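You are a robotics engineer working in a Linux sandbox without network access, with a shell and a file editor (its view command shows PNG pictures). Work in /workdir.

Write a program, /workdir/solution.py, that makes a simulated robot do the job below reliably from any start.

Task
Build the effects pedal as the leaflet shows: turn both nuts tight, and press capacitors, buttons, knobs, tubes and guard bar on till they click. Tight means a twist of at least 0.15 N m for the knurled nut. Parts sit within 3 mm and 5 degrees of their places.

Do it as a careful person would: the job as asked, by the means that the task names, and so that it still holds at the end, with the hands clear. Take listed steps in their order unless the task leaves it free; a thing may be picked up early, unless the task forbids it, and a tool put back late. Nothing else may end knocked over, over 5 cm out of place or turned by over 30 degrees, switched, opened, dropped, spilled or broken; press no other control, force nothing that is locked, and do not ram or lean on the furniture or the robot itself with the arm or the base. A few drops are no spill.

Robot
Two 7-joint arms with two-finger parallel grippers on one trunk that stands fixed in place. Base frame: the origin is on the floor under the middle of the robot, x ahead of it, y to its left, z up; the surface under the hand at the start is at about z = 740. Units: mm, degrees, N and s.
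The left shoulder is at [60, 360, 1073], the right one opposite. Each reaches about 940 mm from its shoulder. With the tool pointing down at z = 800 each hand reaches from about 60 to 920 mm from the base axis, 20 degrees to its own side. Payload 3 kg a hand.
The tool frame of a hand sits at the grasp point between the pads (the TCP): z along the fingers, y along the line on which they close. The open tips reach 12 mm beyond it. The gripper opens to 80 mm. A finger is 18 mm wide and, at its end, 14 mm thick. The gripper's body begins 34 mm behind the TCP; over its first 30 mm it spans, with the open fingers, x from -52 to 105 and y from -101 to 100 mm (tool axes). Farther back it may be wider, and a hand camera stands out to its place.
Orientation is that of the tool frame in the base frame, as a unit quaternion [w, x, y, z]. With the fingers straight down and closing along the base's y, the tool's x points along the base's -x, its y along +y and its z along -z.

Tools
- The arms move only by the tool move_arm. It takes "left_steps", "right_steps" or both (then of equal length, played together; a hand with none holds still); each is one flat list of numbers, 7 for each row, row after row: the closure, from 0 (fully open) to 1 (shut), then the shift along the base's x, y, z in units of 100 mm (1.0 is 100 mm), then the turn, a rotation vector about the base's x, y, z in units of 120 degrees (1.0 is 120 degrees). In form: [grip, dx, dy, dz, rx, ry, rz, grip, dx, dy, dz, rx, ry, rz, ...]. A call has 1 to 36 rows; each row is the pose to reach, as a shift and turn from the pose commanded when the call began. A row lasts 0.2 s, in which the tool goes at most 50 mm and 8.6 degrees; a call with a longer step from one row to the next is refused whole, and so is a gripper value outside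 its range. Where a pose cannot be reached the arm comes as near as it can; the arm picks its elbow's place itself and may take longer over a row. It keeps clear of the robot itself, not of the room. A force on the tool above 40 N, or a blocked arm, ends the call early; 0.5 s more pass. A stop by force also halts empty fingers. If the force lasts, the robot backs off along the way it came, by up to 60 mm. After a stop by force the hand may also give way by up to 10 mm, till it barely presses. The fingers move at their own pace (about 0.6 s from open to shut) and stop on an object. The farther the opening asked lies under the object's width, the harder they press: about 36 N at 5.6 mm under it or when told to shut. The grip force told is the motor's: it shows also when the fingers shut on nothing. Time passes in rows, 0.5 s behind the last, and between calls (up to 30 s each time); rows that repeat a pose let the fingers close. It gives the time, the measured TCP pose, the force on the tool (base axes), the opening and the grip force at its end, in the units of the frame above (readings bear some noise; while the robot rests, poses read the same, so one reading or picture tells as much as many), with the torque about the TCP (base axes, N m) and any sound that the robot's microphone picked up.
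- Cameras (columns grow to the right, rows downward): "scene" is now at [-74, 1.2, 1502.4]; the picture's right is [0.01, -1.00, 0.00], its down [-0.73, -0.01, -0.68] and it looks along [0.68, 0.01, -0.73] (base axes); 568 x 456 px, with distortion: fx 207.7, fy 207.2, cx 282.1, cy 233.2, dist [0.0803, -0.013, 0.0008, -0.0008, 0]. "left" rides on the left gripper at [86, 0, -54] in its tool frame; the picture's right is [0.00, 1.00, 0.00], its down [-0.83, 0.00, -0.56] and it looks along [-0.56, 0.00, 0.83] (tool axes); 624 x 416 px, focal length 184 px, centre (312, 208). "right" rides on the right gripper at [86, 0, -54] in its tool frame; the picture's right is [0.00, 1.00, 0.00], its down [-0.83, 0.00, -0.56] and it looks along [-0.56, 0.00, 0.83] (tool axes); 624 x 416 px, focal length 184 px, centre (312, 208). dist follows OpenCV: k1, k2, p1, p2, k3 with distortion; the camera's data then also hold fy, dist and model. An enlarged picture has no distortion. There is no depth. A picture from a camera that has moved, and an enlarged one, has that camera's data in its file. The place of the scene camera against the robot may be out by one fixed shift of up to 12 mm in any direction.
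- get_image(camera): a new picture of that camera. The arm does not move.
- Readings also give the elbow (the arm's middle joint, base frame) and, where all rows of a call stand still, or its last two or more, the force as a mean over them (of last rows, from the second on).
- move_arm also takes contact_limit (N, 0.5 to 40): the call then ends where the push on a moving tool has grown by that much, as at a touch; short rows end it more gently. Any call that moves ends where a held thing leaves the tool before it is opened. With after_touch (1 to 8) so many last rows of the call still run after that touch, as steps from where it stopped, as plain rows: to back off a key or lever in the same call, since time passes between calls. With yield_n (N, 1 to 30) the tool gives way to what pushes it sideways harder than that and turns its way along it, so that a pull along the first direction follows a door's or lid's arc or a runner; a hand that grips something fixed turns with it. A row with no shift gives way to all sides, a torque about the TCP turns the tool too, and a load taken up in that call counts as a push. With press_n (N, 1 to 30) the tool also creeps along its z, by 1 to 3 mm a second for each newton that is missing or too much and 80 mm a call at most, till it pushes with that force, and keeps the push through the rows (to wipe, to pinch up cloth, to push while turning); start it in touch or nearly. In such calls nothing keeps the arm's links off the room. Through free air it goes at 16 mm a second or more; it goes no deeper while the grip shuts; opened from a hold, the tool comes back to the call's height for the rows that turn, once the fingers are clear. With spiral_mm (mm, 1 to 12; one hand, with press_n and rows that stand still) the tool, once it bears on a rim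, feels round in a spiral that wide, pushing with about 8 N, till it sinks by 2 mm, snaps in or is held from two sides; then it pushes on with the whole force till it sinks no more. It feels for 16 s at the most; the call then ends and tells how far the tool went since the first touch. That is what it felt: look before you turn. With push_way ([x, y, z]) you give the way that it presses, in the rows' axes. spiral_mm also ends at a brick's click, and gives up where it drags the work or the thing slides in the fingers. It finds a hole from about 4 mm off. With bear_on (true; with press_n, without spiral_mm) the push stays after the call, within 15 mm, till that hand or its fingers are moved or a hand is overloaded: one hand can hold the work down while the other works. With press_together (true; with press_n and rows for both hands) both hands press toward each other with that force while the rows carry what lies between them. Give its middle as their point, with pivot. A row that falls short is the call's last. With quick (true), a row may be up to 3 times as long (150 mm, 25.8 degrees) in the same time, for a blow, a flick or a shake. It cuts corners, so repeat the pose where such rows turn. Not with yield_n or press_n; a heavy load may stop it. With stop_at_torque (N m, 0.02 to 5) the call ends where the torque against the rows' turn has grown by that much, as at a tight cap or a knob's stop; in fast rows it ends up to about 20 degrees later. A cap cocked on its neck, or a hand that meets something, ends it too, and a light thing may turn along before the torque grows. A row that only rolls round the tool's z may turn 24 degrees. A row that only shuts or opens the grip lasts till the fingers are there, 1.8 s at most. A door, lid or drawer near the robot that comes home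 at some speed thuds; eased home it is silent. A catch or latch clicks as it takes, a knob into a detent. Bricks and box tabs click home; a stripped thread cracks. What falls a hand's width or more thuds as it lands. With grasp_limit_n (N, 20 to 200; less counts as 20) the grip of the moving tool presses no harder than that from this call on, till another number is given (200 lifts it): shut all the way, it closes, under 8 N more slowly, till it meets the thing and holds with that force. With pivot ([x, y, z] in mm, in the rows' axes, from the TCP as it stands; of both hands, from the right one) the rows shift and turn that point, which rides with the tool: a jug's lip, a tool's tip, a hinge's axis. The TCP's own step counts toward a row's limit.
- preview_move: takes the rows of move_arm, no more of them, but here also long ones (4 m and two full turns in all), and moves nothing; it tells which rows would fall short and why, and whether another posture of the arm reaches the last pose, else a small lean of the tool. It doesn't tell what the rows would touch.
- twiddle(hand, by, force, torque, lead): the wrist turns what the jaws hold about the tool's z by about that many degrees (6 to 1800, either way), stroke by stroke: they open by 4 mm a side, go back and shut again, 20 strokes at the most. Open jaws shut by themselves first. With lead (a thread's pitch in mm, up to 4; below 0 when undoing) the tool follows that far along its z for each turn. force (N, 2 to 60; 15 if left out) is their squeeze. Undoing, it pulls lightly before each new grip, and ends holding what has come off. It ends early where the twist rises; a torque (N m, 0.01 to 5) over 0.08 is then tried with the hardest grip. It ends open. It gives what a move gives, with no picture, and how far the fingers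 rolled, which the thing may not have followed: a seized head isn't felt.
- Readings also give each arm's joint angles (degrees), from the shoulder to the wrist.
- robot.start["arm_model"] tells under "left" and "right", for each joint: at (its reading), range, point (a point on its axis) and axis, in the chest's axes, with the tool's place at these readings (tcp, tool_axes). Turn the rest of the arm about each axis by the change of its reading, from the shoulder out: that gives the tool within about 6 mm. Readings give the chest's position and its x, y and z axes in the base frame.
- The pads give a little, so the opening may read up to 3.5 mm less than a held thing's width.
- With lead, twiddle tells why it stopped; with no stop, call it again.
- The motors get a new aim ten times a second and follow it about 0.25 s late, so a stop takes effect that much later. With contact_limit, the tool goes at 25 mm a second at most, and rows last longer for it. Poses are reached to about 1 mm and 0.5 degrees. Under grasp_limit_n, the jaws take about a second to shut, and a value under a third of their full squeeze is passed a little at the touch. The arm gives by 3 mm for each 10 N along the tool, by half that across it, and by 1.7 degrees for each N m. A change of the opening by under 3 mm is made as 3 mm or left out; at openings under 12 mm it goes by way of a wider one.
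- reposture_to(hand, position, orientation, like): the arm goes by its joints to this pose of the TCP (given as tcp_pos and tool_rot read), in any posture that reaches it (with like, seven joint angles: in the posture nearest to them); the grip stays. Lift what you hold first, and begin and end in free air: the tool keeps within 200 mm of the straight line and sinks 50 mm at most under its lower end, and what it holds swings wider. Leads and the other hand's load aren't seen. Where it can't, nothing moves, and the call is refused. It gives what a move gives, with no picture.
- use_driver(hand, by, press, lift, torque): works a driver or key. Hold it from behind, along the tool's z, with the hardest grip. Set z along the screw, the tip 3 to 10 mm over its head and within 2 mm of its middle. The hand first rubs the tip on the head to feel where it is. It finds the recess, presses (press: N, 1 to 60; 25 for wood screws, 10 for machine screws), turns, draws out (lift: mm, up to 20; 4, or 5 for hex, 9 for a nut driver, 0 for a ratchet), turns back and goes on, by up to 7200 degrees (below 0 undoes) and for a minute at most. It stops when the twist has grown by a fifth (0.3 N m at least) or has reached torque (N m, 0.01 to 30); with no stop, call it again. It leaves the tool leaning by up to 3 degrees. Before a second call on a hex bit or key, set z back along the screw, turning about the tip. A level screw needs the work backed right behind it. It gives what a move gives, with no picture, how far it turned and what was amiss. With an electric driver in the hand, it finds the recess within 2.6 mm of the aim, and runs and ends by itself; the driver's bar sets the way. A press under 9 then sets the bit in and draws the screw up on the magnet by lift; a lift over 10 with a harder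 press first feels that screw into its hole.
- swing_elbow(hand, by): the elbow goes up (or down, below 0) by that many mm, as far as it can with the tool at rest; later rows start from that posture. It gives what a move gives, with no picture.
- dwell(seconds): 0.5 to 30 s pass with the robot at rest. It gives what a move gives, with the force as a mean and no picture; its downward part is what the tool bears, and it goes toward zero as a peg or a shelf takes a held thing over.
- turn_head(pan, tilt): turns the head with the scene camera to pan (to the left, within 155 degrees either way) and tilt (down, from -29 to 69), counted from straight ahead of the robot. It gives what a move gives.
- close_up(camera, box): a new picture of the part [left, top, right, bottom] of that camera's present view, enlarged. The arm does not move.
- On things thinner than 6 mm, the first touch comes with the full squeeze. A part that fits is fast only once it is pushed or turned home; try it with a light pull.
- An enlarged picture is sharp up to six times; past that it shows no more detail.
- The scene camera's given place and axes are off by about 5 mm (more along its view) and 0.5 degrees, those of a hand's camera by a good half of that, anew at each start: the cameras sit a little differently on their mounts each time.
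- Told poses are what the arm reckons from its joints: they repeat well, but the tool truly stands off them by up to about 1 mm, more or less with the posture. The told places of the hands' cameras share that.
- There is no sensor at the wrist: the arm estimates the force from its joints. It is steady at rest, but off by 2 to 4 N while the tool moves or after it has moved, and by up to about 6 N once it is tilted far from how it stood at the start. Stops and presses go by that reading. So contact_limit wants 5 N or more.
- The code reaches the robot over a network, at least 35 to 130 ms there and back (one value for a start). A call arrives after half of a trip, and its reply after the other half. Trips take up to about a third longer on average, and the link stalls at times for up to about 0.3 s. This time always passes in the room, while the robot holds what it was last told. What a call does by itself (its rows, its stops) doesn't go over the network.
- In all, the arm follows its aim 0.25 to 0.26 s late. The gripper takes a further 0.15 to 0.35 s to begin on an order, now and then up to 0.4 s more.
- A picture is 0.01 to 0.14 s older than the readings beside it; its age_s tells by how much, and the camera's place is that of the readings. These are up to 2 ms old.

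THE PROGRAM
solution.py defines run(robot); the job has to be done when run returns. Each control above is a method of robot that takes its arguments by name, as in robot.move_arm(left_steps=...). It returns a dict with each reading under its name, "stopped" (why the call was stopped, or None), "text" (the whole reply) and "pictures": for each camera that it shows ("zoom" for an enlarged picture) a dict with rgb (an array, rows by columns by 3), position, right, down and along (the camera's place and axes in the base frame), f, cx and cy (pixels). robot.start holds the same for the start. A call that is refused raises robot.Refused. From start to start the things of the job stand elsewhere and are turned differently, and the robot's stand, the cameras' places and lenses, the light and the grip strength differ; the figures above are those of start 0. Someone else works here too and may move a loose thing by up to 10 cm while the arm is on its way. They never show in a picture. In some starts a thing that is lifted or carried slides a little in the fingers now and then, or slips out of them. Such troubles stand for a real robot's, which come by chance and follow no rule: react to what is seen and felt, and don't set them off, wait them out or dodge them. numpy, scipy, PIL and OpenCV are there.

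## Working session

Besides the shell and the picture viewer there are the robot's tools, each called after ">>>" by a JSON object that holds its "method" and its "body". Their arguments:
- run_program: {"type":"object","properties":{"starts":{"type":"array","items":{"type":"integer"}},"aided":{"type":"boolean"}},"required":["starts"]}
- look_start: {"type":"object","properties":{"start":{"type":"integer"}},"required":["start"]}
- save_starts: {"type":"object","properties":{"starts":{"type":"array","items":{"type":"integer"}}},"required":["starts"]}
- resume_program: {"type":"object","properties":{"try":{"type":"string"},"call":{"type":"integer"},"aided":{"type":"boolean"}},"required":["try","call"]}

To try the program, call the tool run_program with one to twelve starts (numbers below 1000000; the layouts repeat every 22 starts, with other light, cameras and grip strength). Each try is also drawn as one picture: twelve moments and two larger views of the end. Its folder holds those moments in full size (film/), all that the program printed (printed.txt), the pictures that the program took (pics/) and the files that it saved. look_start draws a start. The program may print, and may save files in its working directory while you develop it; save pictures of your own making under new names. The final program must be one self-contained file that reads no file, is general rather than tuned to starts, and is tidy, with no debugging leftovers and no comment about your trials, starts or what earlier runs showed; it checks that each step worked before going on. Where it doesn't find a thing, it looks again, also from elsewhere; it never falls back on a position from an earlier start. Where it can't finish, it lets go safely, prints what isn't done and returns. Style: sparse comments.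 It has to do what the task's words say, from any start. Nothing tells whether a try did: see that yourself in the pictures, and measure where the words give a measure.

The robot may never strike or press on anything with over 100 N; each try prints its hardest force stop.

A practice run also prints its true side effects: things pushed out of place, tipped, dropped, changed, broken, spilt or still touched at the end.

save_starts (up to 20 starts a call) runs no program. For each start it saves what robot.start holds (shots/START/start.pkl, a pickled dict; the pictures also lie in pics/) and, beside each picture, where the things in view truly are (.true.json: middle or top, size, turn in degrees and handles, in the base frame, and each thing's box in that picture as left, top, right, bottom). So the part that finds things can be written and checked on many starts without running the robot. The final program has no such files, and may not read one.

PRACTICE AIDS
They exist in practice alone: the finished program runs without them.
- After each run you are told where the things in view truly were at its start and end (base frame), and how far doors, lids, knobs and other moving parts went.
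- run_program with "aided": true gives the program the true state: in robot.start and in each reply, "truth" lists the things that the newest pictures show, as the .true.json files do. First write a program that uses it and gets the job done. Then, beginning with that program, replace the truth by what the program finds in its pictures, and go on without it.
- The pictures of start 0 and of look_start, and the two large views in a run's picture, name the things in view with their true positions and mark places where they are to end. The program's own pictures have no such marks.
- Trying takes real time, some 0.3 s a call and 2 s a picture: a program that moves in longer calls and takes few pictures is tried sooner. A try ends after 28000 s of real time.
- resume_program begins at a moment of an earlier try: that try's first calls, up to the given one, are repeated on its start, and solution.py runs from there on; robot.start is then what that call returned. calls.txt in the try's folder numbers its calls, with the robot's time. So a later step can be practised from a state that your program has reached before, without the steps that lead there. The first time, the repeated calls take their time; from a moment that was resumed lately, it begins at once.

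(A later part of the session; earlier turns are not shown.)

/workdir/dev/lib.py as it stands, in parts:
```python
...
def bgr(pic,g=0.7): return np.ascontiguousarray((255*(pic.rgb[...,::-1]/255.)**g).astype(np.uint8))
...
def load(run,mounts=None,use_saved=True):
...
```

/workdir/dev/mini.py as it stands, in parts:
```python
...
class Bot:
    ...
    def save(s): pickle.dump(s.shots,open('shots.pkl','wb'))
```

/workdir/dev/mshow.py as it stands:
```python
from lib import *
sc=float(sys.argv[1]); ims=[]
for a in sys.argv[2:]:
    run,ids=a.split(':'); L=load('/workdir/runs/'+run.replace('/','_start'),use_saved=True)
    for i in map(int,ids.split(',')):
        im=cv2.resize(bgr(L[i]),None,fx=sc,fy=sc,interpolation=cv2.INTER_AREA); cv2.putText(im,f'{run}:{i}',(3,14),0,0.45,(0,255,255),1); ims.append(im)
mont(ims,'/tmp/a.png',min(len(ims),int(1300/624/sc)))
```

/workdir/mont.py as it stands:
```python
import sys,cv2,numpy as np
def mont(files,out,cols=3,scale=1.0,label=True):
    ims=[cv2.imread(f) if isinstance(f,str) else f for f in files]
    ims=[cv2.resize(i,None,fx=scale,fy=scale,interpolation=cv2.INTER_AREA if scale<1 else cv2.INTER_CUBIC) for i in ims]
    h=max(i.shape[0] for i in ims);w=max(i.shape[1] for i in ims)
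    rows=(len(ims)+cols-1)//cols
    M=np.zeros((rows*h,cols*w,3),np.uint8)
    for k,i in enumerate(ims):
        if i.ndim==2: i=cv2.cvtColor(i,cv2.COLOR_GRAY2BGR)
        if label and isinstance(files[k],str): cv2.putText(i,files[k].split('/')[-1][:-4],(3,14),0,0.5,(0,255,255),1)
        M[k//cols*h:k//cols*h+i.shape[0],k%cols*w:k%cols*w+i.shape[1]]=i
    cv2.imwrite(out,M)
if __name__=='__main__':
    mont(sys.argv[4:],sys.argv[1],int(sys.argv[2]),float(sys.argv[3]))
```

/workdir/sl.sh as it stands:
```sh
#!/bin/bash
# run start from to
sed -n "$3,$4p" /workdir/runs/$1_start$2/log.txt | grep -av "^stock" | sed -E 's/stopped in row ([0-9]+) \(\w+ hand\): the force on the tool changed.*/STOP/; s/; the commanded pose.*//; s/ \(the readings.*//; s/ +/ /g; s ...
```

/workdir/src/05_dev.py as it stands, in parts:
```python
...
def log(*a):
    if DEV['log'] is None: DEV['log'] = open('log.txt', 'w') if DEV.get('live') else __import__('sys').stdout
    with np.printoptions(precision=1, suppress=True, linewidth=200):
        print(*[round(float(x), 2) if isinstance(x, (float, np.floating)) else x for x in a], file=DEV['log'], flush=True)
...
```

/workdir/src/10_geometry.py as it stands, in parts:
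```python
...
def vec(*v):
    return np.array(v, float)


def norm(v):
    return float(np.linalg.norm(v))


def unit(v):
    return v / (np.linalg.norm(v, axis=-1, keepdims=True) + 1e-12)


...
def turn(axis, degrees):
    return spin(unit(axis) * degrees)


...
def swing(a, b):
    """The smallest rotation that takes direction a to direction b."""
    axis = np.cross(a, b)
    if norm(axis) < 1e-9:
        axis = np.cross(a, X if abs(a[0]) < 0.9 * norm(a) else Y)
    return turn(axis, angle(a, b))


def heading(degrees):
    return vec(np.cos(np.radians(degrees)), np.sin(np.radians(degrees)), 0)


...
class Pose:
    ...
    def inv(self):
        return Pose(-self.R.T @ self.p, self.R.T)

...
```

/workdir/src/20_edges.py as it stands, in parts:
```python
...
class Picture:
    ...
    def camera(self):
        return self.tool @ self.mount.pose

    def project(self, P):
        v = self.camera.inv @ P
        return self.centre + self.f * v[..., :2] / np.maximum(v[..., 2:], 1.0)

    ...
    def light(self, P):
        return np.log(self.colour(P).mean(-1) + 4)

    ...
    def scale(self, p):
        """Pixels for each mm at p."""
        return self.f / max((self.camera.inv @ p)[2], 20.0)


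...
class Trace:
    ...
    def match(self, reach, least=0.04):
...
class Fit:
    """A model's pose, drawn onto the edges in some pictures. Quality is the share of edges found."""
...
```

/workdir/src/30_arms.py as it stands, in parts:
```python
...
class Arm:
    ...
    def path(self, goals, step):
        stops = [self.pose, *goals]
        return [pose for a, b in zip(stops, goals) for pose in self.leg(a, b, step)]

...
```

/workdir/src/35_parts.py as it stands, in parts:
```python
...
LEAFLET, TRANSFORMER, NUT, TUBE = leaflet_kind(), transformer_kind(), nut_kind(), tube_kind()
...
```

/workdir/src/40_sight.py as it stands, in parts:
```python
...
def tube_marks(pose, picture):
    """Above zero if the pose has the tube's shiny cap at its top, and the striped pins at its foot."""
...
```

```bash
cd /workdir && ./sl.sh 021 27 20 100 | grep -av "^ \.[0-9]* move [lr] [^{]*$" | cut -c1-160
```

```text
marks 1
PLAN circuit board [600.1 235.4 758.1] ('left',1.8,80) t 65.8
see circuit board [17] 0.69 [599.6 235.2 759.1] [-0.5 -0.3 0.9 -0.2 0.6 0.1] tilt 0.81 TRUE d [ 0.4 -0.2 18.9] tilt 0 yaw -90.0
 .36 move l [613.7,235.0,780.0] F [-0.1,0.0,1.2] w 80.0 j [10,32,2,121,-2,27,14] {cl}
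pick circuit board left short 0.54 [ 0.2 0.2 -0.5 -0.3 0. -0. ]
pedal [18] 0.91 1.0 [-0.6 -0.2 -0.1 0. 0.1 0. ] z -0.06
load 19 circuit board 0.83 0.9 [-0.3 0.1 -0.3 -0.1 0.1 0. ] TRUE d [ 0.4 0.1 19.9] tilt 1 yaw -90.0
load 20 circuit board 0.82 0.9 [-0. -0. -0. 0. -0.1 -0. ] TRUE d [-0.2 -0.5 19.5] tilt 1 yaw -90.0
pedal [18,21] 0.69 1.7 [0. 0. 0. 0. 0. 0.] z -0.03
member base 0.69 1.7 [-0. -0. -0. 0. 0. -0.]
 .49 move l [743.4,-9.7,795.3] F [-0.8,-0.7,-0.4] w 69.6 j [26,64,3,57,-4,58,30] {cl} STOP
lower circuit board [-0.1 0. 6.4] False aim [0. 0.]
 .54 move l [744.0,-9.7,792.2] F [-0.4,0.1,-0.3] w 69.6 j [26,64,3,57,-4,58,30] {cl} STOP
lower circuit board [0.5 0. 3.3] False aim [-0.6 -0.4]
 .59 move l [744.4,-10.7,791.3] F [-0.7,0.5,1.7] w 69.6 j [26,64,3,57,-4,57,30] {cl} STOP
lower circuit board [ 0.9 -1. 2.4] False aim [-0.8 0. ]
pedal [22] 0.51 1.0 [ 0.7 -0.1 0.3 -0. -0.1 -0.1] z 0.22
member circuit board 0.44 1.0 [-0.3 -0.5 1. 0.4 1.7 0.3]
pedal [22,23] 0.51 2.0 [ 0. -0. -0.4 0. 0. 0.1] z -0.14
member circuit board 0.64 2.0 [-3. -0.7 4.5 0.2 9.7 0.1]
NOT DONE circuit board TRUE d [ 1.3 -1.1 25.1] tilt 11 yaw -90.0 t 115.3
TROUBLE the circuit board does not sit in its place
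see circuit board [24] 0.88 [727. -10.7 773.1] [-0.7 -0.1 0.6 -0.3 2.3 -0.1] tilt 11.97 TRUE d [ 5. -0.3 19.9] tilt 11 yaw -90.0
see circuit board [24,25] 0.79 [727.1 -10.5 773.3] [ 0.1 0.2 0.2 0.2 -0.1 -0. ] tilt 11.83 TRUE d [ 4.9 -0.5 19.7] tilt 11 yaw -90.0
marks 1
PLAN circuit board [727.1 -10.5 773.3] ('right',2.6,80) t 120.7
see circuit board [26] 0.66 [727.4 -10.9 773.1] [ 0.3 -0.4 -0.2 0. 0.1 0.1] tilt 11.95 TRUE d [ 4.6 -0.1 19.9] tilt 11 yaw -90.0
 .76 move r [745.5,-11.3,790.3] F [1.0,-0.8,-0.6] w 80.0 j [26,63,0,59,1,58,25] {cl}
pick circuit board right short -0.62 [ 0. 0.4 0.6 -0.2 0.1 0. ]
pedal [27] 0.97 0.31 [ 0.3 -0.4 0. -0. 0. 0. ] z -0.09
load 28 circuit board 0.78 0.89 [-0.1 -0.1 -0.5 0. -0.1 -0.1] TRUE d [ 0.3 0.3 19.3] tilt 1 yaw -90.0
load 29 circuit board 0.78 0.89 [-0. 0. -0. 0. -0. -0.] TRUE d [-0. 0.4 19.7] tilt 0 yaw -90.0
pedal [27,30] 0.96 1.07 [-0.1 0. -0.3 0. -0. -0. ] z -0.38
member base 0.96 1.07 [ 0. 0. -0. 0. -0. 0.]
 .89 move r [745.1,-9.7,788.2] F [-0.2,0.8,-0.6] w 69.4 j [30,57,-3,75,-2,38,30] {cl} STOP
lower circuit board [0.1 0.4 0.3] False aim [0. 0.]
pedal [31] 0.84 0.96 [-0.1 0.3 0.3 -0. 0.1 0. ] z -0.08
member circuit board 0.86 1.0 [ 0.1 0.2 -0.1 0.1 0.5 -0.2]
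DONE circuit board TRUE d [ 0.2 -0. 19. ] tilt 0 yaw -90.0 t 147.4
```

```bash
cd /workdir && ./sl.sh 021 31 672 830 | grep -av "^ \.[0-9]* move [lr] " | cut -c1-160; echo ...;  ./sl.sh 021 31 890 1200 | grep -av "^ \.[0-9]* move [lr] \|^lower\|^pedal" | cut -c1-150
```

```text
pressed [-3.5 -1.2 18.1] [ 0.2 0. -1.1] aim [-0.3 -0.2 -9. ] True
pedal [122] 0.65 0.96 [ 0.2 -0.3 0.1 -0. -0. 0.1] z -0.27
member tube 0.61 1.0 [ 0. 0.1 0.7 0.8 -0.5 -0. ]
DONE tube TRUE d [0.6 0.5 1.8] tilt 0 yaw -44.0 t 1102.2
see tube [123] 0.23 [ 539.4 -283.4 776.1] [ -3.4 -10.9 17. 76.7 44. -0.7] tilt 0.52 TRUE d [-44.4 248.4 34.9] tilt 0 yaw -44.0
TROUBLE the tube is not where it was seen
pedal [124] 0.66 1.0 [ 0.1 0.4 0. 0.1 -0. -0. ] z -0.23
see tube [133] 0.93 [ 276.2 -296.1 759.4] [ 1.4 -0.2 8.2 19.8 152.4 86.9] tilt 88.75 TRUE d [ 1.8 0.1 -0.4] tilt 92 yaw 84.0
marks 1
PLAN tube [ 276.2 -296.1 759.4] ('left',7.3,np.float64(30.6)) t 1132.8
see tube [134] 0.81 [ 275.2 -295.7 759.4] [-1. 0.4 0. 0. 0.4 0. ] tilt 88.35 TRUE d [ 2.8 -0.3 -0.4] tilt 92 yaw 84.0
pick tube left short 0.44 [-0.5 -0.5 -0.4 0.1 -0.2 -0. ]
load 135 tube 0.62 0.85 [ 0.4 0. -0.4 -0. -0.3 0.1] TRUE d [-0.1 1. -2.4] tilt 135 yaw -171.0
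handover 136 0.6 0.9 [-0.9 0.1 -1.8 0.1 0.2 0.2] TRUE d [ 0.7 0.9 -0.7] tilt 135 yaw -171.0
pedal [137] 0.57 0.93 [-0.3 -0. -0.1 -0. 0. -0.3] z -0.34
load 138 tube 0.51 0.85 [-0.2 0.1 0. -0.1 -0.1 -0. ] TRUE d [ 0.8 -0.5 -0.9] tilt 179 yaw -139.0
load 139 tube 0.57 0.85 [-0.4 -0.1 0.1 0.1 -0.1 -0. ] TRUE d [ 0.9 -0.6 -0.4] tilt 180 yaw -139.0
pedal [137,140] 0.59 1.67 [-0. -0. 0. -0.1 0. 0.2] z -0.29
member circuit board 0.2 1.73 [-0.1 -0. 0. -0. -0. -0. ]
lower tube [0.5 0.4 4.8] False aim [-0.4 0.6]
lower tube [-0.5 0.8 5.3] False aim [-0.6 0.8]
lower tube [-0.7 1. 5.4] False aim [-1. 0.]
lower tube [-0.7 -0.2 5.2] False aim [-0.8 -0.4]
lower tube [0.1 2.2 6. ] False aim [0.2 1.8]
lower tube [-0.6 0.6 4.9] False aim [-1.8 0.6]
lower tube [-1. 0.8 5.5] False aim [-1.8 0.8]
lower tube [0.1 0.1 4.8] False aim [ 0.4 -0.8]
lower tube [-0.7 0.5 4.8] False aim [-1.8 0. ]
lower tube [-1.7 0.5 5.4] False aim [-2. 0.2]
lower tube [1.2 0.8 6.1] False aim [1.2 1.2]
lower tube [-0.4 1.4 5.1] False aim [-1.2 2.2]
lower tube [ 0.4 -0.5 5.3] False aim [ 0.2 -1. ]
RETRY
pedal [141] 0.56 0.93 [-0.1 -0.3 0. 0.1 -0.1 -0.2] z -0.25
load 142 tube 0.51 0.85 [ 0.1 0.2 -0.1 -0.1 0. -0. ] TRUE d [ 0.4 -0.5 -0.6] tilt 180 yaw -138.0
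load 143 tube 0.57 0.85 [-0. -0. -0. -0. -0. -0.] TRUE d [ 0.7 -1. -0.6] tilt 180 yaw -139.0
pedal [141,144] 0.58 1.67 [ 0.2 -0.1 0.2 -0.1 -0. 0.2] z -0.09
member circuit board 0.21 1.7 [-0.1 0.1 0. -0. -0. -0. ]
lower tube [-0.2 1.2 4.7] False aim [-0.4 0.6]
lower tube [-0.7 0.4 5.1] False aim [-0.4 0. ]
...
RETRY
TROUBLE the tube does not go into its place
load 145 tube 0.53 0.85 [ 0.2 0.2 -0.1 -0.1 0. -0. ] TRUE d [ 0.2 -0.4 -1.3] tilt 180 yaw -167.0
see tube [146] 0.56 [532.1 138.7 776.2] [-2.9 8.7 -1.7 -0.6 -0.4 -0. ] tilt 0.97 TRUE d [ 2.9 -9.7 0.8] tilt 180 yaw -167.0
marks 1
PLAN tube [532.1 138.7 776.2] ('left',0.2,30.6) t 1354.1
see tube [147] 0.42 [532.3 134.7 776.4] [ 0.2 -4. 0.2 -0.7 2.2 -0. ] tilt 1.6 TRUE d [ 2.7 -5.7 0.6] tilt 180 yaw -167.0
pick tube left short -0.05 [-0.3 0.2 0. -0. 0.2 -0. ]
load 149 tube 0.29 0.87 [-0.6 0. 0.1 -0. -0.1 -0. ] TRUE d [ 2.3 -4. 1. ] tilt 179 yaw -153.0
load 150 tube 0.39 0.87 [-0.1 -0.5 0. 0. 0. 0. ] TRUE d [ 3.2 -5. 1.2] tilt 179 yaw -153.0
member circuit board 0.16 2.0 [ 0.2 0.1 -0. -0. 0. 0. ]
RETRY
load 153 tube 0.31 0.87 [-0.6 -0. 0.1 -0. -0.1 -0. ] TRUE d [ 2.6 -3.6 0.6] tilt 177 yaw -153.0
load 154 tube 0.35 0.87 [-0.3 -0.2 0. -0. -0. -0. ] TRUE d [ 2.4 -4.4 1.7] tilt 177 yaw -153.0
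member circuit board 0.14 2.0 [ 0.2 0. 0. -0. 0. 0. ]
pressed [-3.8 3.7 6.7] [ 0. 0. -0.1] aim [ 0. 0. -3.] False
pressed [-5.6 5.4 14.2] [ 0.1 -0.1 -0.2] aim [ 0. 0. -6.] False
pressed [-6.1 5.5 20.2] [ 0.8 -0.7 -0.8] aim [-0.1 0.1 -9. ] False
pressed [-5. 3.7 24.2] [ 1. -0.9 -1.3] aim [ -0.7 0.6 -12. ] False
pressed [-3.8 2.5 28.4] [ 0.9 -0.8 -1.6] aim [ -1.5 1.4 -15. ] False
pressed [-2.5 2. 32.6] [ 1.3 -1.4 -2.7] aim [ -2.2 2. -18. ] False
pressed [ 0.5 -1.3 25. ] [-0.1 -0.4 -7. ] aim [ -3.3 3.1 -19.7] False
pressed [-0.8 -0.1 31.3] [ 0.4 -1. -7.5] aim [ -3.2 3.4 -22.7] False
member tube 0.49 1.0 [-0.3 -0. -2. 0.2 -0.8 -0. ]
NOT DONE tube TRUE d [ 3.3 -9.2 1.1] tilt 148 yaw -159.0 t 1480.8
PRESS HOME [ 0.6 -0.1 -5.5] False
member tube 0.4 1.0 [ 0.1 -0.1 -2.9 1.1 0.2 -0. ]
member tube 0.31 2.0 [ 0.1 -0.2 2.1 -0.4 0.6 0. ]
member tube 0.31 3.0 [-0.3 -0.3 1.2 -0.3 -0.4 -0. ]
NOT DONE tube TRUE d [ 3.4 -9.5 1.6] tilt 148 yaw -159.0 t 1506.3
TROUBLE the tube does not sit in its place
PLAN tube [495.6 11.5 809.4] ('left',2.5,30.6) t 1506.3
see tube [161] 0.5 [488.7 10. 809.4] [-6.9 -1.4 0. 0. -0.1 -0. ] tilt 0.28 TRUE d [10.3 -8. 1.6] tilt 148 yaw -159.0
TROUBLE the tube seems to have moved
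see tube [162] 0.68 [495.4 11.2 809.4] [ 6.7 1.2 0. -12.9 -1.9 -0.1] tilt 13.0 TRUE d [ 3.6 -9.2 1.6] tilt 148 yaw -159.0
see tube [162,163] 0.46 [497. 4.1 823.9] [ 1.6 -7.1 14.5 13.4 2.6 -0.1] tilt 0.68 TRUE d [ 2. -2.1 -12.9] tilt 148 yaw -159.0
marks 1
PLAN tube [497. 4.1 823.9] ('left',0.2,30.6) t 1525.3
see tube [164] 0.51 [499.2 2.1 823.9] [ 2.3 -2. -0. -0.1 0.1 0. ] tilt 0.7 TRUE d [ -0.2 -0.1 -12.9] tilt 148 yaw -159.0
pick tube left short 0.06 [ 0.1 0.2 -0.1 0.2 0.1 0.1]
load 166 tube 0.46 0.86 [ 1.1 0.1 0.7 0. -0. 0. ] TRUE d [ -0.4 -0.8 -12.2] tilt 151 yaw -137.0
load 167 tube 0.39 0.85 [ 0.9 -0.3 0.3 0. 0.2 0. ] TRUE d [ -1. -1.1 -12.7] tilt 151 yaw -137.0
member circuit board 0.13 2.0 [ 0. 0.1 -0. -0. -0. -0. ]
pressed [-0.5 0.9 4.8] [-0.1 0.9 -1. ] aim [ 0. 0. -3.] False
pressed [-1.4 1.9 6.9] [ 0.2 0.4 -2.3] aim [ 0.1 -0.7 -6. ] False
member tube 0.36 1.0 [ 0.1 0.1 -1.7 -0.3 0.1 0. ]
member tube 0.33 2.0 [-0.1 -0.1 0.2 -1.8 1.1 -0. ]
member tube 0.32 2.91 [ 0.3 0.2 0.8 -0.5 -1. -0. ]
NOT DONE tube TRUE d [-2.6 8.5 -3. ] tilt 83 yaw -153.0 t 1570.2
TROUBLE the tube does not sit in its place
see tube [172] 1.09 [493.3 18.8 807.9] [ -2.3 7.3 -2.1 -72.1 -39.8 -0.2] tilt 82.39 TRUE d [-0.3 1.2 -0.9] tilt 83 yaw -153.0
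see tube [172,173] 1.07 [493.4 18.4 807.3] [ 0.1 -0.4 -0.5 -0.7 -0.4 0. ] tilt 83.21 TRUE d [-0.4 1.6 -0.3] tilt 83 yaw -153.0
marks 1
PLAN tube [493.4 18.4 807.3] None t 1578.7
CARRY tube ('left',2.6,np.float64(30.600000000054987),7) to [324.4 70. 759.4]
see tube [174] 0.98 [493.6 18.1 807.3] [ 0.2 -0.3 -0. 0.4 0.2 -0. ] tilt 82.73 TRUE d [-0.6 1.9 -0.3] tilt 83 yaw -153.0
pick tube left short 0.53 [ 0.3 -0. -0.5 -0.3 -0.3 -0.2]
load 175 tube 0.74 0.86 [-0.1 0. -0.3 0. -0.2 -0.1] TRUE d [-1. 1.3 -1.4] tilt 90 yaw -135.0
see tube [176] 1.17 [323.5 70.3 759.7] [-0.6 0.2 -0.6 -0.8 -0.8 -0.2] tilt 90.95 TRUE d [-1.5 1.7 -0.7] tilt 92 yaw -134.0
marks 1
PLAN tube [323.5 70.3 759.7] ('right',0.4,np.float64(30.6)) t 1613.3
 .950 repo l [550.3,560.8,968.2] F [-0.5,0.9,-1.7] w 80.0 j [-34,4,12,129,-1,46,-21] 
see tube [177] 0.96 [323. 70.4 759.3] [-0.5 0.1 -0.4 -0.6 -0.6 0.3] tilt 91.75 TRUE d [-1. 1.6 -0.3] tilt 92 yaw -134.0
pick tube right short -0.03 [-0.2 -0.2 0. 0.1 0.3 -0. ]
load 178 tube 0.71 0.85 [-0.4 0. 0.3 -0. 0.4 0.1] TRUE d [0.6 1.6 0.8] tilt 44 yaw 171.0
handover 179 0.79 0.93 [ 0.3 0.2 0.7 0.4 0. -0. ] TRUE d [0.3 1.4 0.1] tilt 44 yaw 171.0
load 181 tube 0.77 0.86 [-0.2 0. -0. -0.1 -0. -0. ] TRUE d [0.2 1.1 0.6] tilt 1 yaw -164.0
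load 182 tube 0.72 0.85 [ 0.1 -0.1 -0. -0. 0.1 -0. ] TRUE d [-0.2 0.3 1.4] tilt 0 yaw -164.0
member circuit board 0.13 2.0 [ 0.1 0.1 -0. -0. 0. -0. ]
pressed [-0.5 0.4 5.5] [ 0.1 0. -0.1] aim [ 0. 0. -3.] False
pressed [-2.5 2.3 12.3] [ 0.4 -0.1 -0.3] aim [-0.1 0. -6. ] False
pressed [-2.4 4.2 16.7] [ 0. 0.4 -1. ] aim [-0.4 0.1 -9. ] True
member tube 0.58 1.0 [-0.1 -0.1 0.3 -0.4 0.1 0. ]
DONE tube TRUE d [-0.1 -0.4 1. ] tilt 0 yaw -164.0 t 1687.1
```

```bash
cd /workdir/dev && python mshow.py 0.66 021/31:133,134,135,136,176,179
```

```text
(no output)
```

View /tmp/a.png

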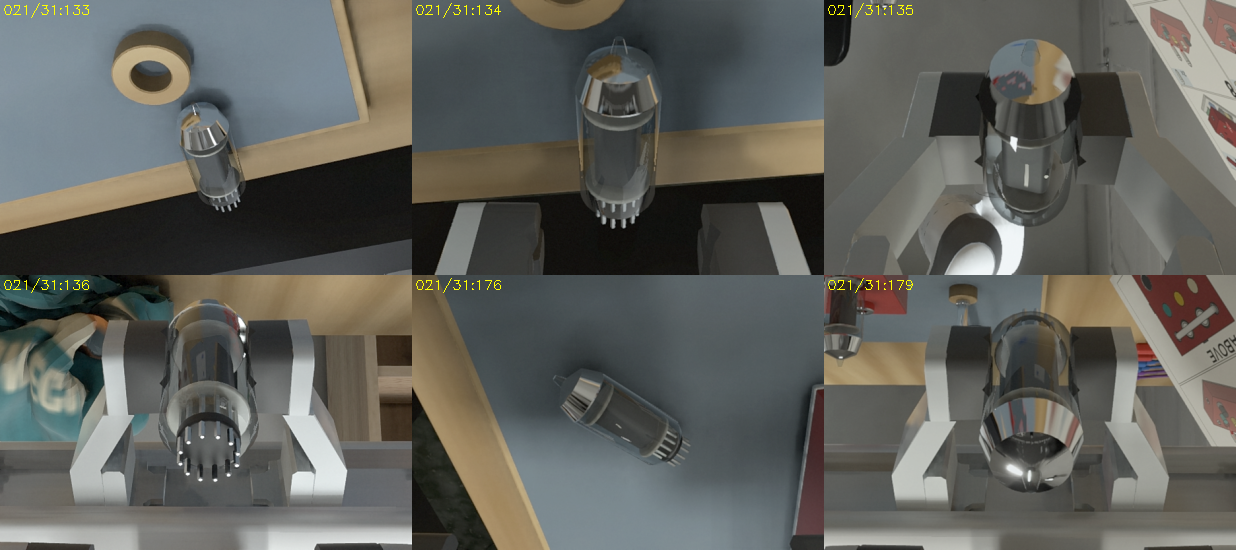

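```bash
cd /workdir/dev && cat > tu1.py <<'E'
from lib import *
import re
data=[]
for f in sorted(glob.glob('/workdir/runs/01[289]_start*/log.txt')+glob.glob('/workdir/runs/02*_start*/log.txt')):
    txt=open(f,errors='ignore').read().split('\n'); L=None; seen=set()
    for a,b in zip(txt,txt[1:]):
        m=re.match(r'see tube \[([\d, ]+)\] ([\d.]+) \[([^\]]*)\].*TRUE d \[([^\]]*)\] tilt (\d+) yaw ([-\d.]+)',a)
        if not m: continue
        d=np.array(m[4].split(),float); c=np.array(m[3].split(),float)+d; tilt,yaw=float(m[5]),float(m[6])
        if norm(d)>6 or abs(tilt-90)>15: continue
        L=L or load(os.path.dirname(f))
        for i in map(int,m[1].split(',')):
            key=(tuple((c/4).round()),b[:5])
            if i in seen or key in seen: continue
            seen|={i,key}
            p=L[i]; top=np.sin(np.radians(tilt))*heading(yaw-90)+np.cos(np.radians(tilt))*Z
            ps=[]
            for s in (1,-1):
                pose=Pose(c,swing(Z,s*top)); fit=Fit(TUBE,pose,[p],(4,4,0.4,1,1,8),(2.5,1.5,0.9,0.6)); ps.append(fit)
            data.append(dict(run=os.path.dirname(f),i=i,insp=b.startswith('marks'),poses=[(x.pose.p,x.pose.R) for x in ps],q=[x.quality for x in ps],m=[tube_marks(x.pose,p) for x in ps],scale=p.scale(c)))
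pickle.dump(data,open('/tmp/tubes.pkl','wb'))
print(len(data))
for insp in (True,False):
    D=[d for d in data if d['insp']==insp]
    print('inspect' if insp else 'hover',len(D))
    print(' marks right start',np.sort([d['m'][0] for d in D])[:14].round(2)); print(' marks wrong start',np.sort([-d['m'][1] for d in D])[:14].round(2))
    print(' dq',np.sort([d['q'][0]-d['q'][1] for d in D])[:14].round(2),np.median([d['q'][0]-d['q'][1] for d in D]))
E
time python tu1.py
```

```text
180
inspect 89
 marks right start [-0.07 -0.04  0.12  0.32  0.42  0.46  0.49  0.6   0.61  0.65  0.8   0.86  0.88  0.99]
 marks wrong start [-0.81 -0.59 -0.47 -0.36 -0.33 -0.16 -0.09  0.07  0.12  0.31  0.41  0.45  0.47  0.6 ]
 dq [-0.11  0.01  0.07  0.07  0.08  0.08  0.09  0.1   0.11  0.11  0.11  0.11  0.11  0.11] 0.16535329148594646
hover 91
 marks right start [-1.25 -0.84 -0.51 -0.37 -0.13 -0.02  0.04  0.15  0.15  0.31  0.4   0.41  0.46  0.46]
 marks wrong start [-1.26 -0.88 -0.71 -0.47 -0.4  -0.38 -0.33 -0.14 -0.03 -0.02  0.02  0.09  0.24  0.24]
 dq [-0.34 -0.12 -0.06 -0.06 -0.05 -0.02 -0.01  0.02  0.03  0.03  0.03  0.03  0.03  0.04] 0.09633341676018181
real	0m10.522s
user	0m10.123s
sys	0m0.207s
```

```bash
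cd /workdir/dev && cat > tu2.py <<'E'
from lib import *
data=pickle.load(open('/tmp/tubes.pkl','rb'))
def strip(pose,p,res=0.33):
    out=unit((pose.inv@p.camera.p)*vec(1,1,0)); side=np.cross(Z,out)
    u=np.arange(-12,12.01,res); z=np.arange(36,-36,-res)
    bulge=np.sqrt(np.maximum(6.4**2-u**2,0))
    P=pose@(u[None,:,None]*side+bulge[None,:,None]*out+z[:,None,None]*Z)
    return cv2.remap(bgr(p),p.project(P).astype(np.float32),None,cv2.INTER_CUBIC)
D=[d for d in data if d['insp']]
D.sort(key=lambda d:d['m'][0]-d['m'][1]+6*(d['q'][0]-d['q'][1]))
ims=[strip(Pose(*d['poses'][0]),load(d['run'])[d['i']]) for d in D[:17]+D[17::4][:17]]
D=[d for d in data if not d['insp']]
D.sort(key=lambda d:d['m'][0]-d['m'][1]+6*(d['q'][0]-d['q'][1]))
ims+=[strip(Pose(*d['poses'][0]),load(d['run'])[d['i']]) for d in D[:17]]
mont(ims,'/tmp/a.png',17)
E
python tu2.py
```

```text
(no output)
```

View /tmp/a.png

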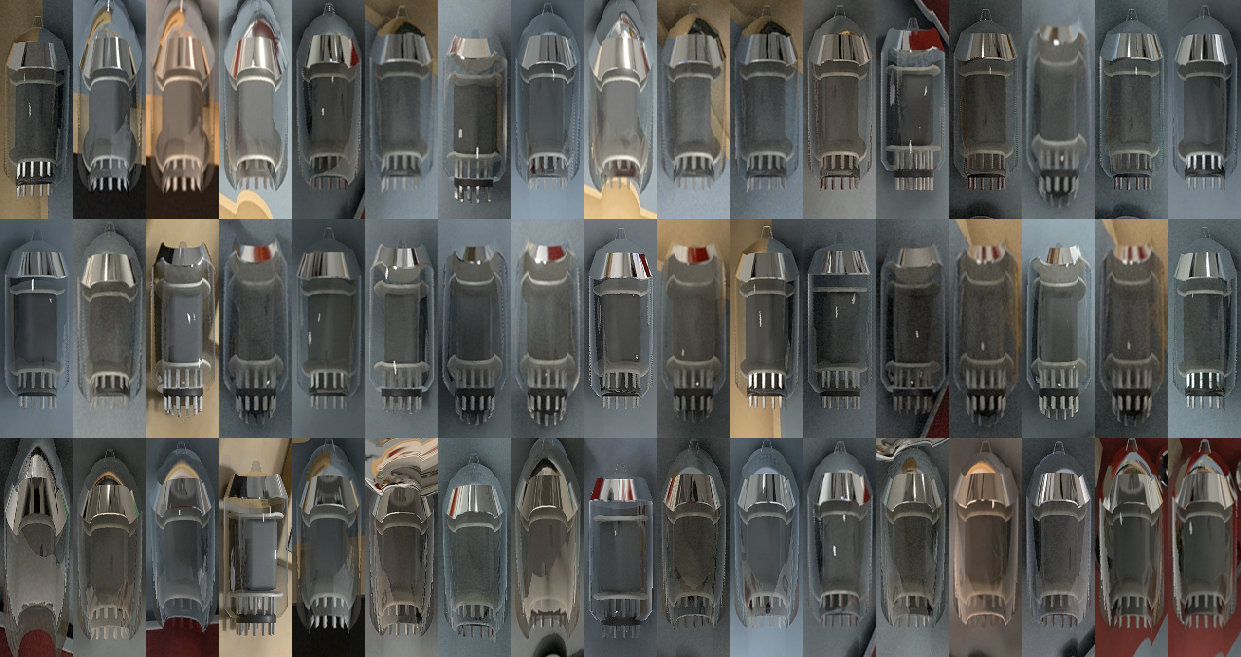

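```bash
cd /workdir/dev && cat > tu3.py <<'E'
from lib import *
data=pickle.load(open('/tmp/tubes.pkl','rb'))
def feats(pose,p):
    out=unit((pose.inv@p.camera.p)*vec(1,1,0))
    def patch(r,z0,z1):
        zs=np.arange(z0,z1+.01,0.5)
        P=pose@vec(*[r*turn(Z,a)@out+z*Z for z in zs for a in range(-48,49,3)])
        return p.light(P).reshape(len(zs),-1)
    f=[]
    def along(L): return abs(L[3:]-L[:-3]).mean()
    def pins(L):
        m=L.mean(0); m=(m-m.mean())*np.hanning(len(m)); return abs(m@np.exp(1j*np.radians(np.arange(-48,49,3))*9))/8
    foot,top=patch(6.2,-25,-17),patch(7.5,17,25)
    f=[top.mean()-patch(6.4,-22.5,-19.5).mean(), along(foot)-along(top), pins(patch(5.8,-18,-15))-pins(patch(5.8,15,18)), pins(patch(5.8,-26.5,-24))-pins(patch(5.8,24,26.5)),
       patch(6,-18,-15).mean()+patch(6,-26.5,-24).mean()-2*patch(6.4,-22,-20).mean()]
    return f
F=[];cache_={}
for d in data:
    if d['run'] not in cache_: cache_={d['run']:load(d['run'])}
    p=cache_[d['run']][d['i']]; a,b=(Pose(*x) for x in d['poses'])
    side=abs(unit(p.camera.p-a.p)@a.axis)
    F.append([d['insp'],side,d['q'][0]-d['q'][1],*(np.array(feats(a,p))-feats(b,p))])
F=np.array(F); np.save('/tmp/F.npy',F)
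for name,sel in (('insp',F[:,0]==1),('hover',F[:,0]==0),('side',F[:,1]<0.4)):
    G=F[sel,2:]; print(name,sel.sum(),'mean',G.mean(0),'sd',G.std(0),'wrong',(G<0).sum(0))
from scipy.optimize import minimize
G=F[:,2:]; s=np.sqrt((G**2).mean(0))
w=minimize(lambda w:np.logaddexp(0,-G/s@w).sum()+0.5*w@w,np.zeros(G.shape[1])).x/s
print('w',w); m=G@w
for k in (1,0): print(np.sort(m[F[:,0]==k])[:12], np.median(m[F[:,0]==k]))
E
python tu3.py
```

```text
insp 89 mean [0.17 1.43 0.52 0.5  0.35 1.72] sd [0.09 0.76 0.16 0.37 0.47 0.84] wrong [ 1  3  1  7 24  2]
hover 91 mean [0.11 1.56 0.43 0.51 0.85 1.07] sd [0.1  0.7  0.25 0.5  0.64 0.77] wrong [ 7  4  6 11  9  5]
side 57 mean [0.19 1.45 0.54 0.52 0.13 2.25] sd [0.1  0.76 0.17 0.39 0.28 0.78] wrong [ 3  0  0  1 20  1]
w [ 5.73  1.    1.87 -0.61  1.25  0.81]
[0.81 1.8  1.81 2.07 2.08 2.12 2.68 2.92 3.01 3.47 3.52 3.52] 4.711326867603934
[-2.01 -1.    0.28  0.49  1.15  1.59  1.62  1.68  1.89  2.13  2.17  2.73] 5.037143302307794
```

```bash
cd /workdir && for k in "circuit board" transformer cover nut capacitor button "[a-z]* knob" tube "guard bar"; do echo -n "$k: "; grep -ah "^lower $k" runs/021_*/log.txt | sed -E 's/^[^[]*\[([^]]*)\].*/\1/' | awk '{printf "%.1f\n",$3}' | sort -n | tr '\n' ' ' | cut -c1-400; echo; done; cd dev; cat >> tu3.py <<'E'
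G=F[:,[2,3,4,7]]; s=np.sqrt((G**2).mean(0))
w=minimize(lambda w:np.logaddexp(0,-G/s@w).sum()+0.5*w@w,np.zeros(G.shape[1])).x/s
print('w',w); m=G@vec(6,1,2,0.8)
for k in (1,0): print(np.sort(m[F[:,0]==k])[:12], np.median(m[F[:,0]==k]))
print(np.sort(m[F[:,1]<0.45])[:10])
E
python tu3.py | tail -4
```

```text
circuit board: -0.5 -0.4 -0.3 -0.3 -0.2 0.1 0.2 0.2 0.2 0.3 0.4 0.6 2.4 3.3 6.4 

transformer: -0.4 -0.3 -0.3 -0.2 -0.2 -0.1 -0.0 0.0 0.0 0.0 0.1 0.2 

cover: -0.1 0.1 0.5 0.5 0.5 0.6 0.6 0.6 0.7 0.7 0.8 0.9 

nut: 5.5 5.6 5.6 5.8 5.9 5.9 6.0 6.1 6.2 6.2 6.2 6.3 6.3 6.4 6.4 6.5 6.5 6.6 6.6 6.6 6.6 6.7 6.9 8.0 11.3 

capacitor: 0.1 0.4 0.4 0.6 0.7 0.7 0.8 0.8 0.8 0.8 0.9 0.9 0.9 0.9 0.9 0.9 1.0 1.0 1.2 1.3 1.4 1.4 1.6 3.4 4.0 4.1 4.1 4.2 4.3 4.3 4.3 4.3 4.4 4.4 4.4 4.4 4.4 4.5 4.6 4.6 4.6 4.7 4.8 5.0 5.1 5.2 

button: -0.3 -0.2 -0.1 -0.1 -0.0 0.0 0.1 0.1 0.1 0.1 0.1 0.2 0.2 0.2 0.2 0.3 0.3 0.3 0.3 0.4 0.4 0.5 0.6 0.7 6.3 

[a-z]* knob: 0.3 0.6 0.6 0.8 0.8 0.9 0.9 0.9 0.9 1.0 1.0 1.0 1.1 1.1 1.1 1.1 1.1 1.1 1.1 1.2 1.2 1.2 1.2 1.2 1.2 1.3 1.3 1.3 1.4 1.4 1.5 1.5 1.5 1.6 2.0 2.0 9.5 10.3 10.4 10.5 10.5 10.5 10.6 10.6 10.6 10.6 10.6 10.6 10.8 10.8 10.8 10.8 10.8 10.8 10.9 11.0 11.0 11.1 11.6 11.7 

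tube: -0.7 0.6 0.6 0.7 0.7 0.8 0.8 0.9 0.9 1.0 1.0 1.1 1.1 1.2 1.2 1.3 1.3 1.4 1.5 1.5 1.6 1.9 2.1 2.2 3.7 4.4 4.6 4.6 4.7 4.7 4.8 4.8 4.8 4.8 4.8 4.8 4.9 4.9 5.0 5.0 5.0 5.0 5.1 5.1 5.1 5.1 5.2 5.2 5.2 5.3 5.3 5.3 5.4 5.4 5.4 5.5 5.6 5.6 5.6 5.9 6.0 6.1 6.1 10.0 10.2 10.3 10.4 11.0 11.2 

guard bar: -2.7 2.0 2.7 2.7 2.8 2.8 2.8 3.1 3.1 3.2 3.3 3.3 3.9 7.5 7.6 7.7 7.7 

w [5.77 1.2  2.   0.73]
[0.64 1.94 2.05 2.3  2.34 2.35 2.48 2.97 3.16 3.2  3.3  3.44] 4.705498458000812
[-2.44 -1.46 -0.13  0.08  0.24  0.6   1.43  1.47  1.86  1.87  2.37  2.47] 4.227488161625348
[0.24 0.64 2.34 2.35 2.74 3.2  3.55 3.58 4.06 4.13]
```

```bash
cd /workdir && ./sl.sh 021 32 186 216 | grep -av "^ \.[0-9]* move [lr] [^{]*$" | cut -c1-160; echo ...; ./sl.sh 021 32 945 1086 | grep -av "^ \.[0-9]* move [lr] [^{]*[0-9]\] $" | cut -c1-160
```

```text
see capacitor [45] 0.97 [893.1 -90.8 756.6] [ 1.7 1.3 0.1 -0.8 0.5 0.1] tilt 90.51 TRUE d [-1.1 -0.2 -0.6] tilt 90 yaw -31.0
marks 1.0
PLAN capacitor [893.1 -90.8 756.6] None t 259.9
CARRY capacitor None to None
see guard bar [46] 0.87 [ 841. -139.4 749.8] [ 1.9 1.8 -0.1 0. 0.1 -0. ] tilt 0.17 TRUE d [-1. -0.6 33.2] tilt 0 yaw -90.0
marks 1
CARRY guard bar ('right',3.2,22,42) to [ 774.6 -159.3 767.5]
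see guard bar [47] 0.85 [ 839.5 -139.4 749.8] [-1.5 -0.1 0. 0.2 -0. -0.3] tilt 0.19 TRUE d [ 0.5 -0.6 33.2] tilt 0 yaw -90.0
 .174 move r [838.1,-139.2,813.6] F [-1.3,0.3,1.6] w 22.0 j [13,57,-1,77,-66,8,-13] {cl}
pick guard bar right short -0.68 [-0.6 -0.3 0.4 -0.2 -0. 0.1]
 .182 move r [774.7,-177.9,774.9] F [0.0,1.5,-0.6] w 6.8 j [-18,63,36,80,-3,40,2] {cl}
PLAN capacitor [893.3 -90. 756.7] None t 290.9
CARRY capacitor ('right',14.0,np.float64(32.12435565297673),33) to [609.6 -99.3 756.8]
...
load 143 guard bar 0.29 0.77 [-1.8 0.5 1.5 0.3 1. -0.2] TRUE d [ 3.5 1.6 -18.8] tilt 58 yaw -10.0
handover 144 0.25 0.9 [ 0.2 0.2 0.3 -0.9 0.2 0.2] TRUE d [ 2.8 3.7 -19.7] tilt 58 yaw -10.0
 .787 move l [590.6,-54.1,893.5] F [1.2,0.3,2.2] w 22.0 j [0,35,37,112,50,23,-16] {cl} STOP
TROUBLE the fingers shut at 0 mm on the guard bar
load 145 guard bar 0.25 0.71 [ 0.3 0.3 0.1 -0.7 -0.5 -0.5] TRUE d [ 3.6 -10. -20.7] tilt 98 yaw 3.0
 .798 move r [727.7,-92.6,768.1] F [-0.8,0.1,0.6] w 6.8 j [-1,65,38,72,-52,65,-41] {cl} STOP
pedal [146] 0.59 0.99 [-1.1 -0.5 -0. -0. 0. 0.4] z -0.1
see guard bar [155] 1.05 [671. -84. 754.6] [ 1.8 0.2 -0.2 0.3 -0.7 -1.3] tilt 89.7 TRUE d [-1. -8. -0.6] tilt 92 yaw 0.0
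see guard bar [155,156] 0.92 [670.2 -84.4 756.2] [-0.8 -0.4 1.5 -0.9 0.5 -0.3] tilt 90.62 TRUE d [-0.2 -7.6 -2.2] tilt 92 yaw 0.0
marks 1
PLAN guard bar [670.2 -84.4 756.2] ('right',2.6,24) t 1633.1
see guard bar [157] 0.91 [670.3 -84.1 756.2] [0. 0.3 0.1 0.7 0.1 0.4] tilt 89.95 TRUE d [-0.3 -7.9 -2.2] tilt 92 yaw 0.0
 .825 move r [728.1,-92.9,764.6] F [-0.7,1.1,1.0] w 23.4 j [-11,68,46,78,-53,57,-42] {cl}
pick guard bar right short 0.29 [-0. 0.1 -0.3 0. -0.5 -0.1]
load 158 guard bar 0.8 0.73 [-0.2 -0.3 0.7 0.5 0.9 0.6] TRUE d [-0.5 -5.4 -5.9] tilt 57 yaw 0.0
handover 159 0.75 0.89 [-0.9 1.4 -1.3 0.1 -0.4 0.3] TRUE d [ 0.4 -6.9 -4.6] tilt 57 yaw 0.0
 .837 move l [590.5,-57.2,886.3] F [3.1,-2.3,1.2] w 22.0 j [2,36,35,111,55,24,-22] {cl}
 .843 repo r [550.1,-560.0,970.7] F [-0.1,0.7,0.8] w 22.0 j [-35,4,13,129,-1,46,-20] 
pedal [160] 0.48 0.9 [-0.8 2. 0.3 -0. 0. -0.2] z 0.15
pedal [160,161] 0.46 1.69 [ 0.5 -0.3 -0.1 0.1 -0. -0.4] z 0.08
member cover 0.48 1.49 [ 0.3 -0.1 0. -0. 0. -0.1]
 .852 move l [797.3,90.1,864.2] F [0.8,-0.2,-1.3] w 6.8 j [15,52,7,72,-12,46,-64] {cl} STOP
lower guard bar [ 0.6 -0.2 7.6] False aim [0. 0.]
 .857 move l [796.5,90.6,864.3] F [0.6,0.5,0.2] w 6.8 j [15,51,7,73,-12,45,-63] {cl} STOP
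lower guard bar [-0.2 0.3 7.7] False aim [-0.6 0.2]
 .862 move l [796.0,89.3,864.3] F [1.9,0.0,-1.0] w 6.8 j [15,52,7,72,-12,46,-63] {cl} STOP
lower guard bar [-0.7 -1. 7.7] False aim [-1. -0.4]
 .867 move l [797.3,92.1,864.1] F [0.6,0.4,-0.5] w 6.8 j [15,52,7,72,-13,46,-64] {cl} STOP
lower guard bar [0.6 1.8 7.5] False aim [-0.2 1.8]
 .872 move l [796.4,91.2,858.6] F [0.9,-0.5,-0.9] w 6.8 j [15,52,7,73,-13,45,-63] {cl} STOP
lower guard bar [-0.3 0.9 2. ] False aim [-2. 1.]
pressed [0.3 0. 3.2] [ 0.5 0. -0.1] aim [ 0. 0. -3.] False
pressed [1.4 0.3 7. ] [ 0.5 -0.2 -0.3] aim [-0.4 0. -6. ] False
pressed [ 2.1 -0.6 10.6] [ 1. -0.2 -0.4] aim [-0.8 0.2 -9. ] False
pressed [ 2.5 -0.3 13. ] [ 0.5 -0.2 -0.4] aim [ -1.6 0.3 -12. ] False
pressed [ 2.8 0.1 16.8] [ 0.9 -0.2 -0.5] aim [ -2. 0.5 -15. ] False
pressed [ 3.7 -0.7 19.9] [ 1.5 0. -0.6] aim [ -2.7 0.6 -18. ] False
pressed [ 4. 0.3 24.2] [ 0.6 -0.1 -0.8] aim [ -3.9 0.6 -21. ] False
pressed [ 4.2 -0.1 25.2] [ 1. -0.2 -2.1] aim [ -4.4 0.7 -24. ] False
pressed [ 3.1 1.2 25.7] [-0.8 -0.2 -6.7] aim [ -5.2 0.9 -27. ] False
RETRY
pedal [162] 0.47 0.9 [-0.2 0.2 0. -0.1 -0. 0.4] z 0.11
pedal [162,163] 0.46 1.69 [ 0.2 -0.2 -0.1 0. 0. -0.2] z 0.06
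member cover 0.48 1.48 [ 0.5 -0.2 0. 0. 0. -0.2]
 .891 move l [797.4,89.3,853.8] F [1.3,-1.4,0.5] w 6.8 j [14,53,8,71,-13,45,-63] {cl}
lower guard bar [ 0.8 -1.2 -2.7] False aim [0. 0.]
RETRY
TROUBLE the guard bar does not go into its place
tight route -29.5 5.71
 .893 move l [807.7,21.2,866.8] F [1.6,0.5,-1.2] w 6.8 j [24,75,0,28,-2,73,-11] left hand out of reach,approached as far as the arm can: row 10 (row 10: the arm
tight route -29.5 -4.69
 .894 move l [807.1,20.5,867.2] F [1.0,1.2,-1.0] w 6.8 j [24,74,0,28,-2,72,-10] left hand out of reach,approached as far as the arm can: row 1 (row 1: the arm i
TROUBLE the left arm did not get to its place
tight route -29.5 -4.66
```

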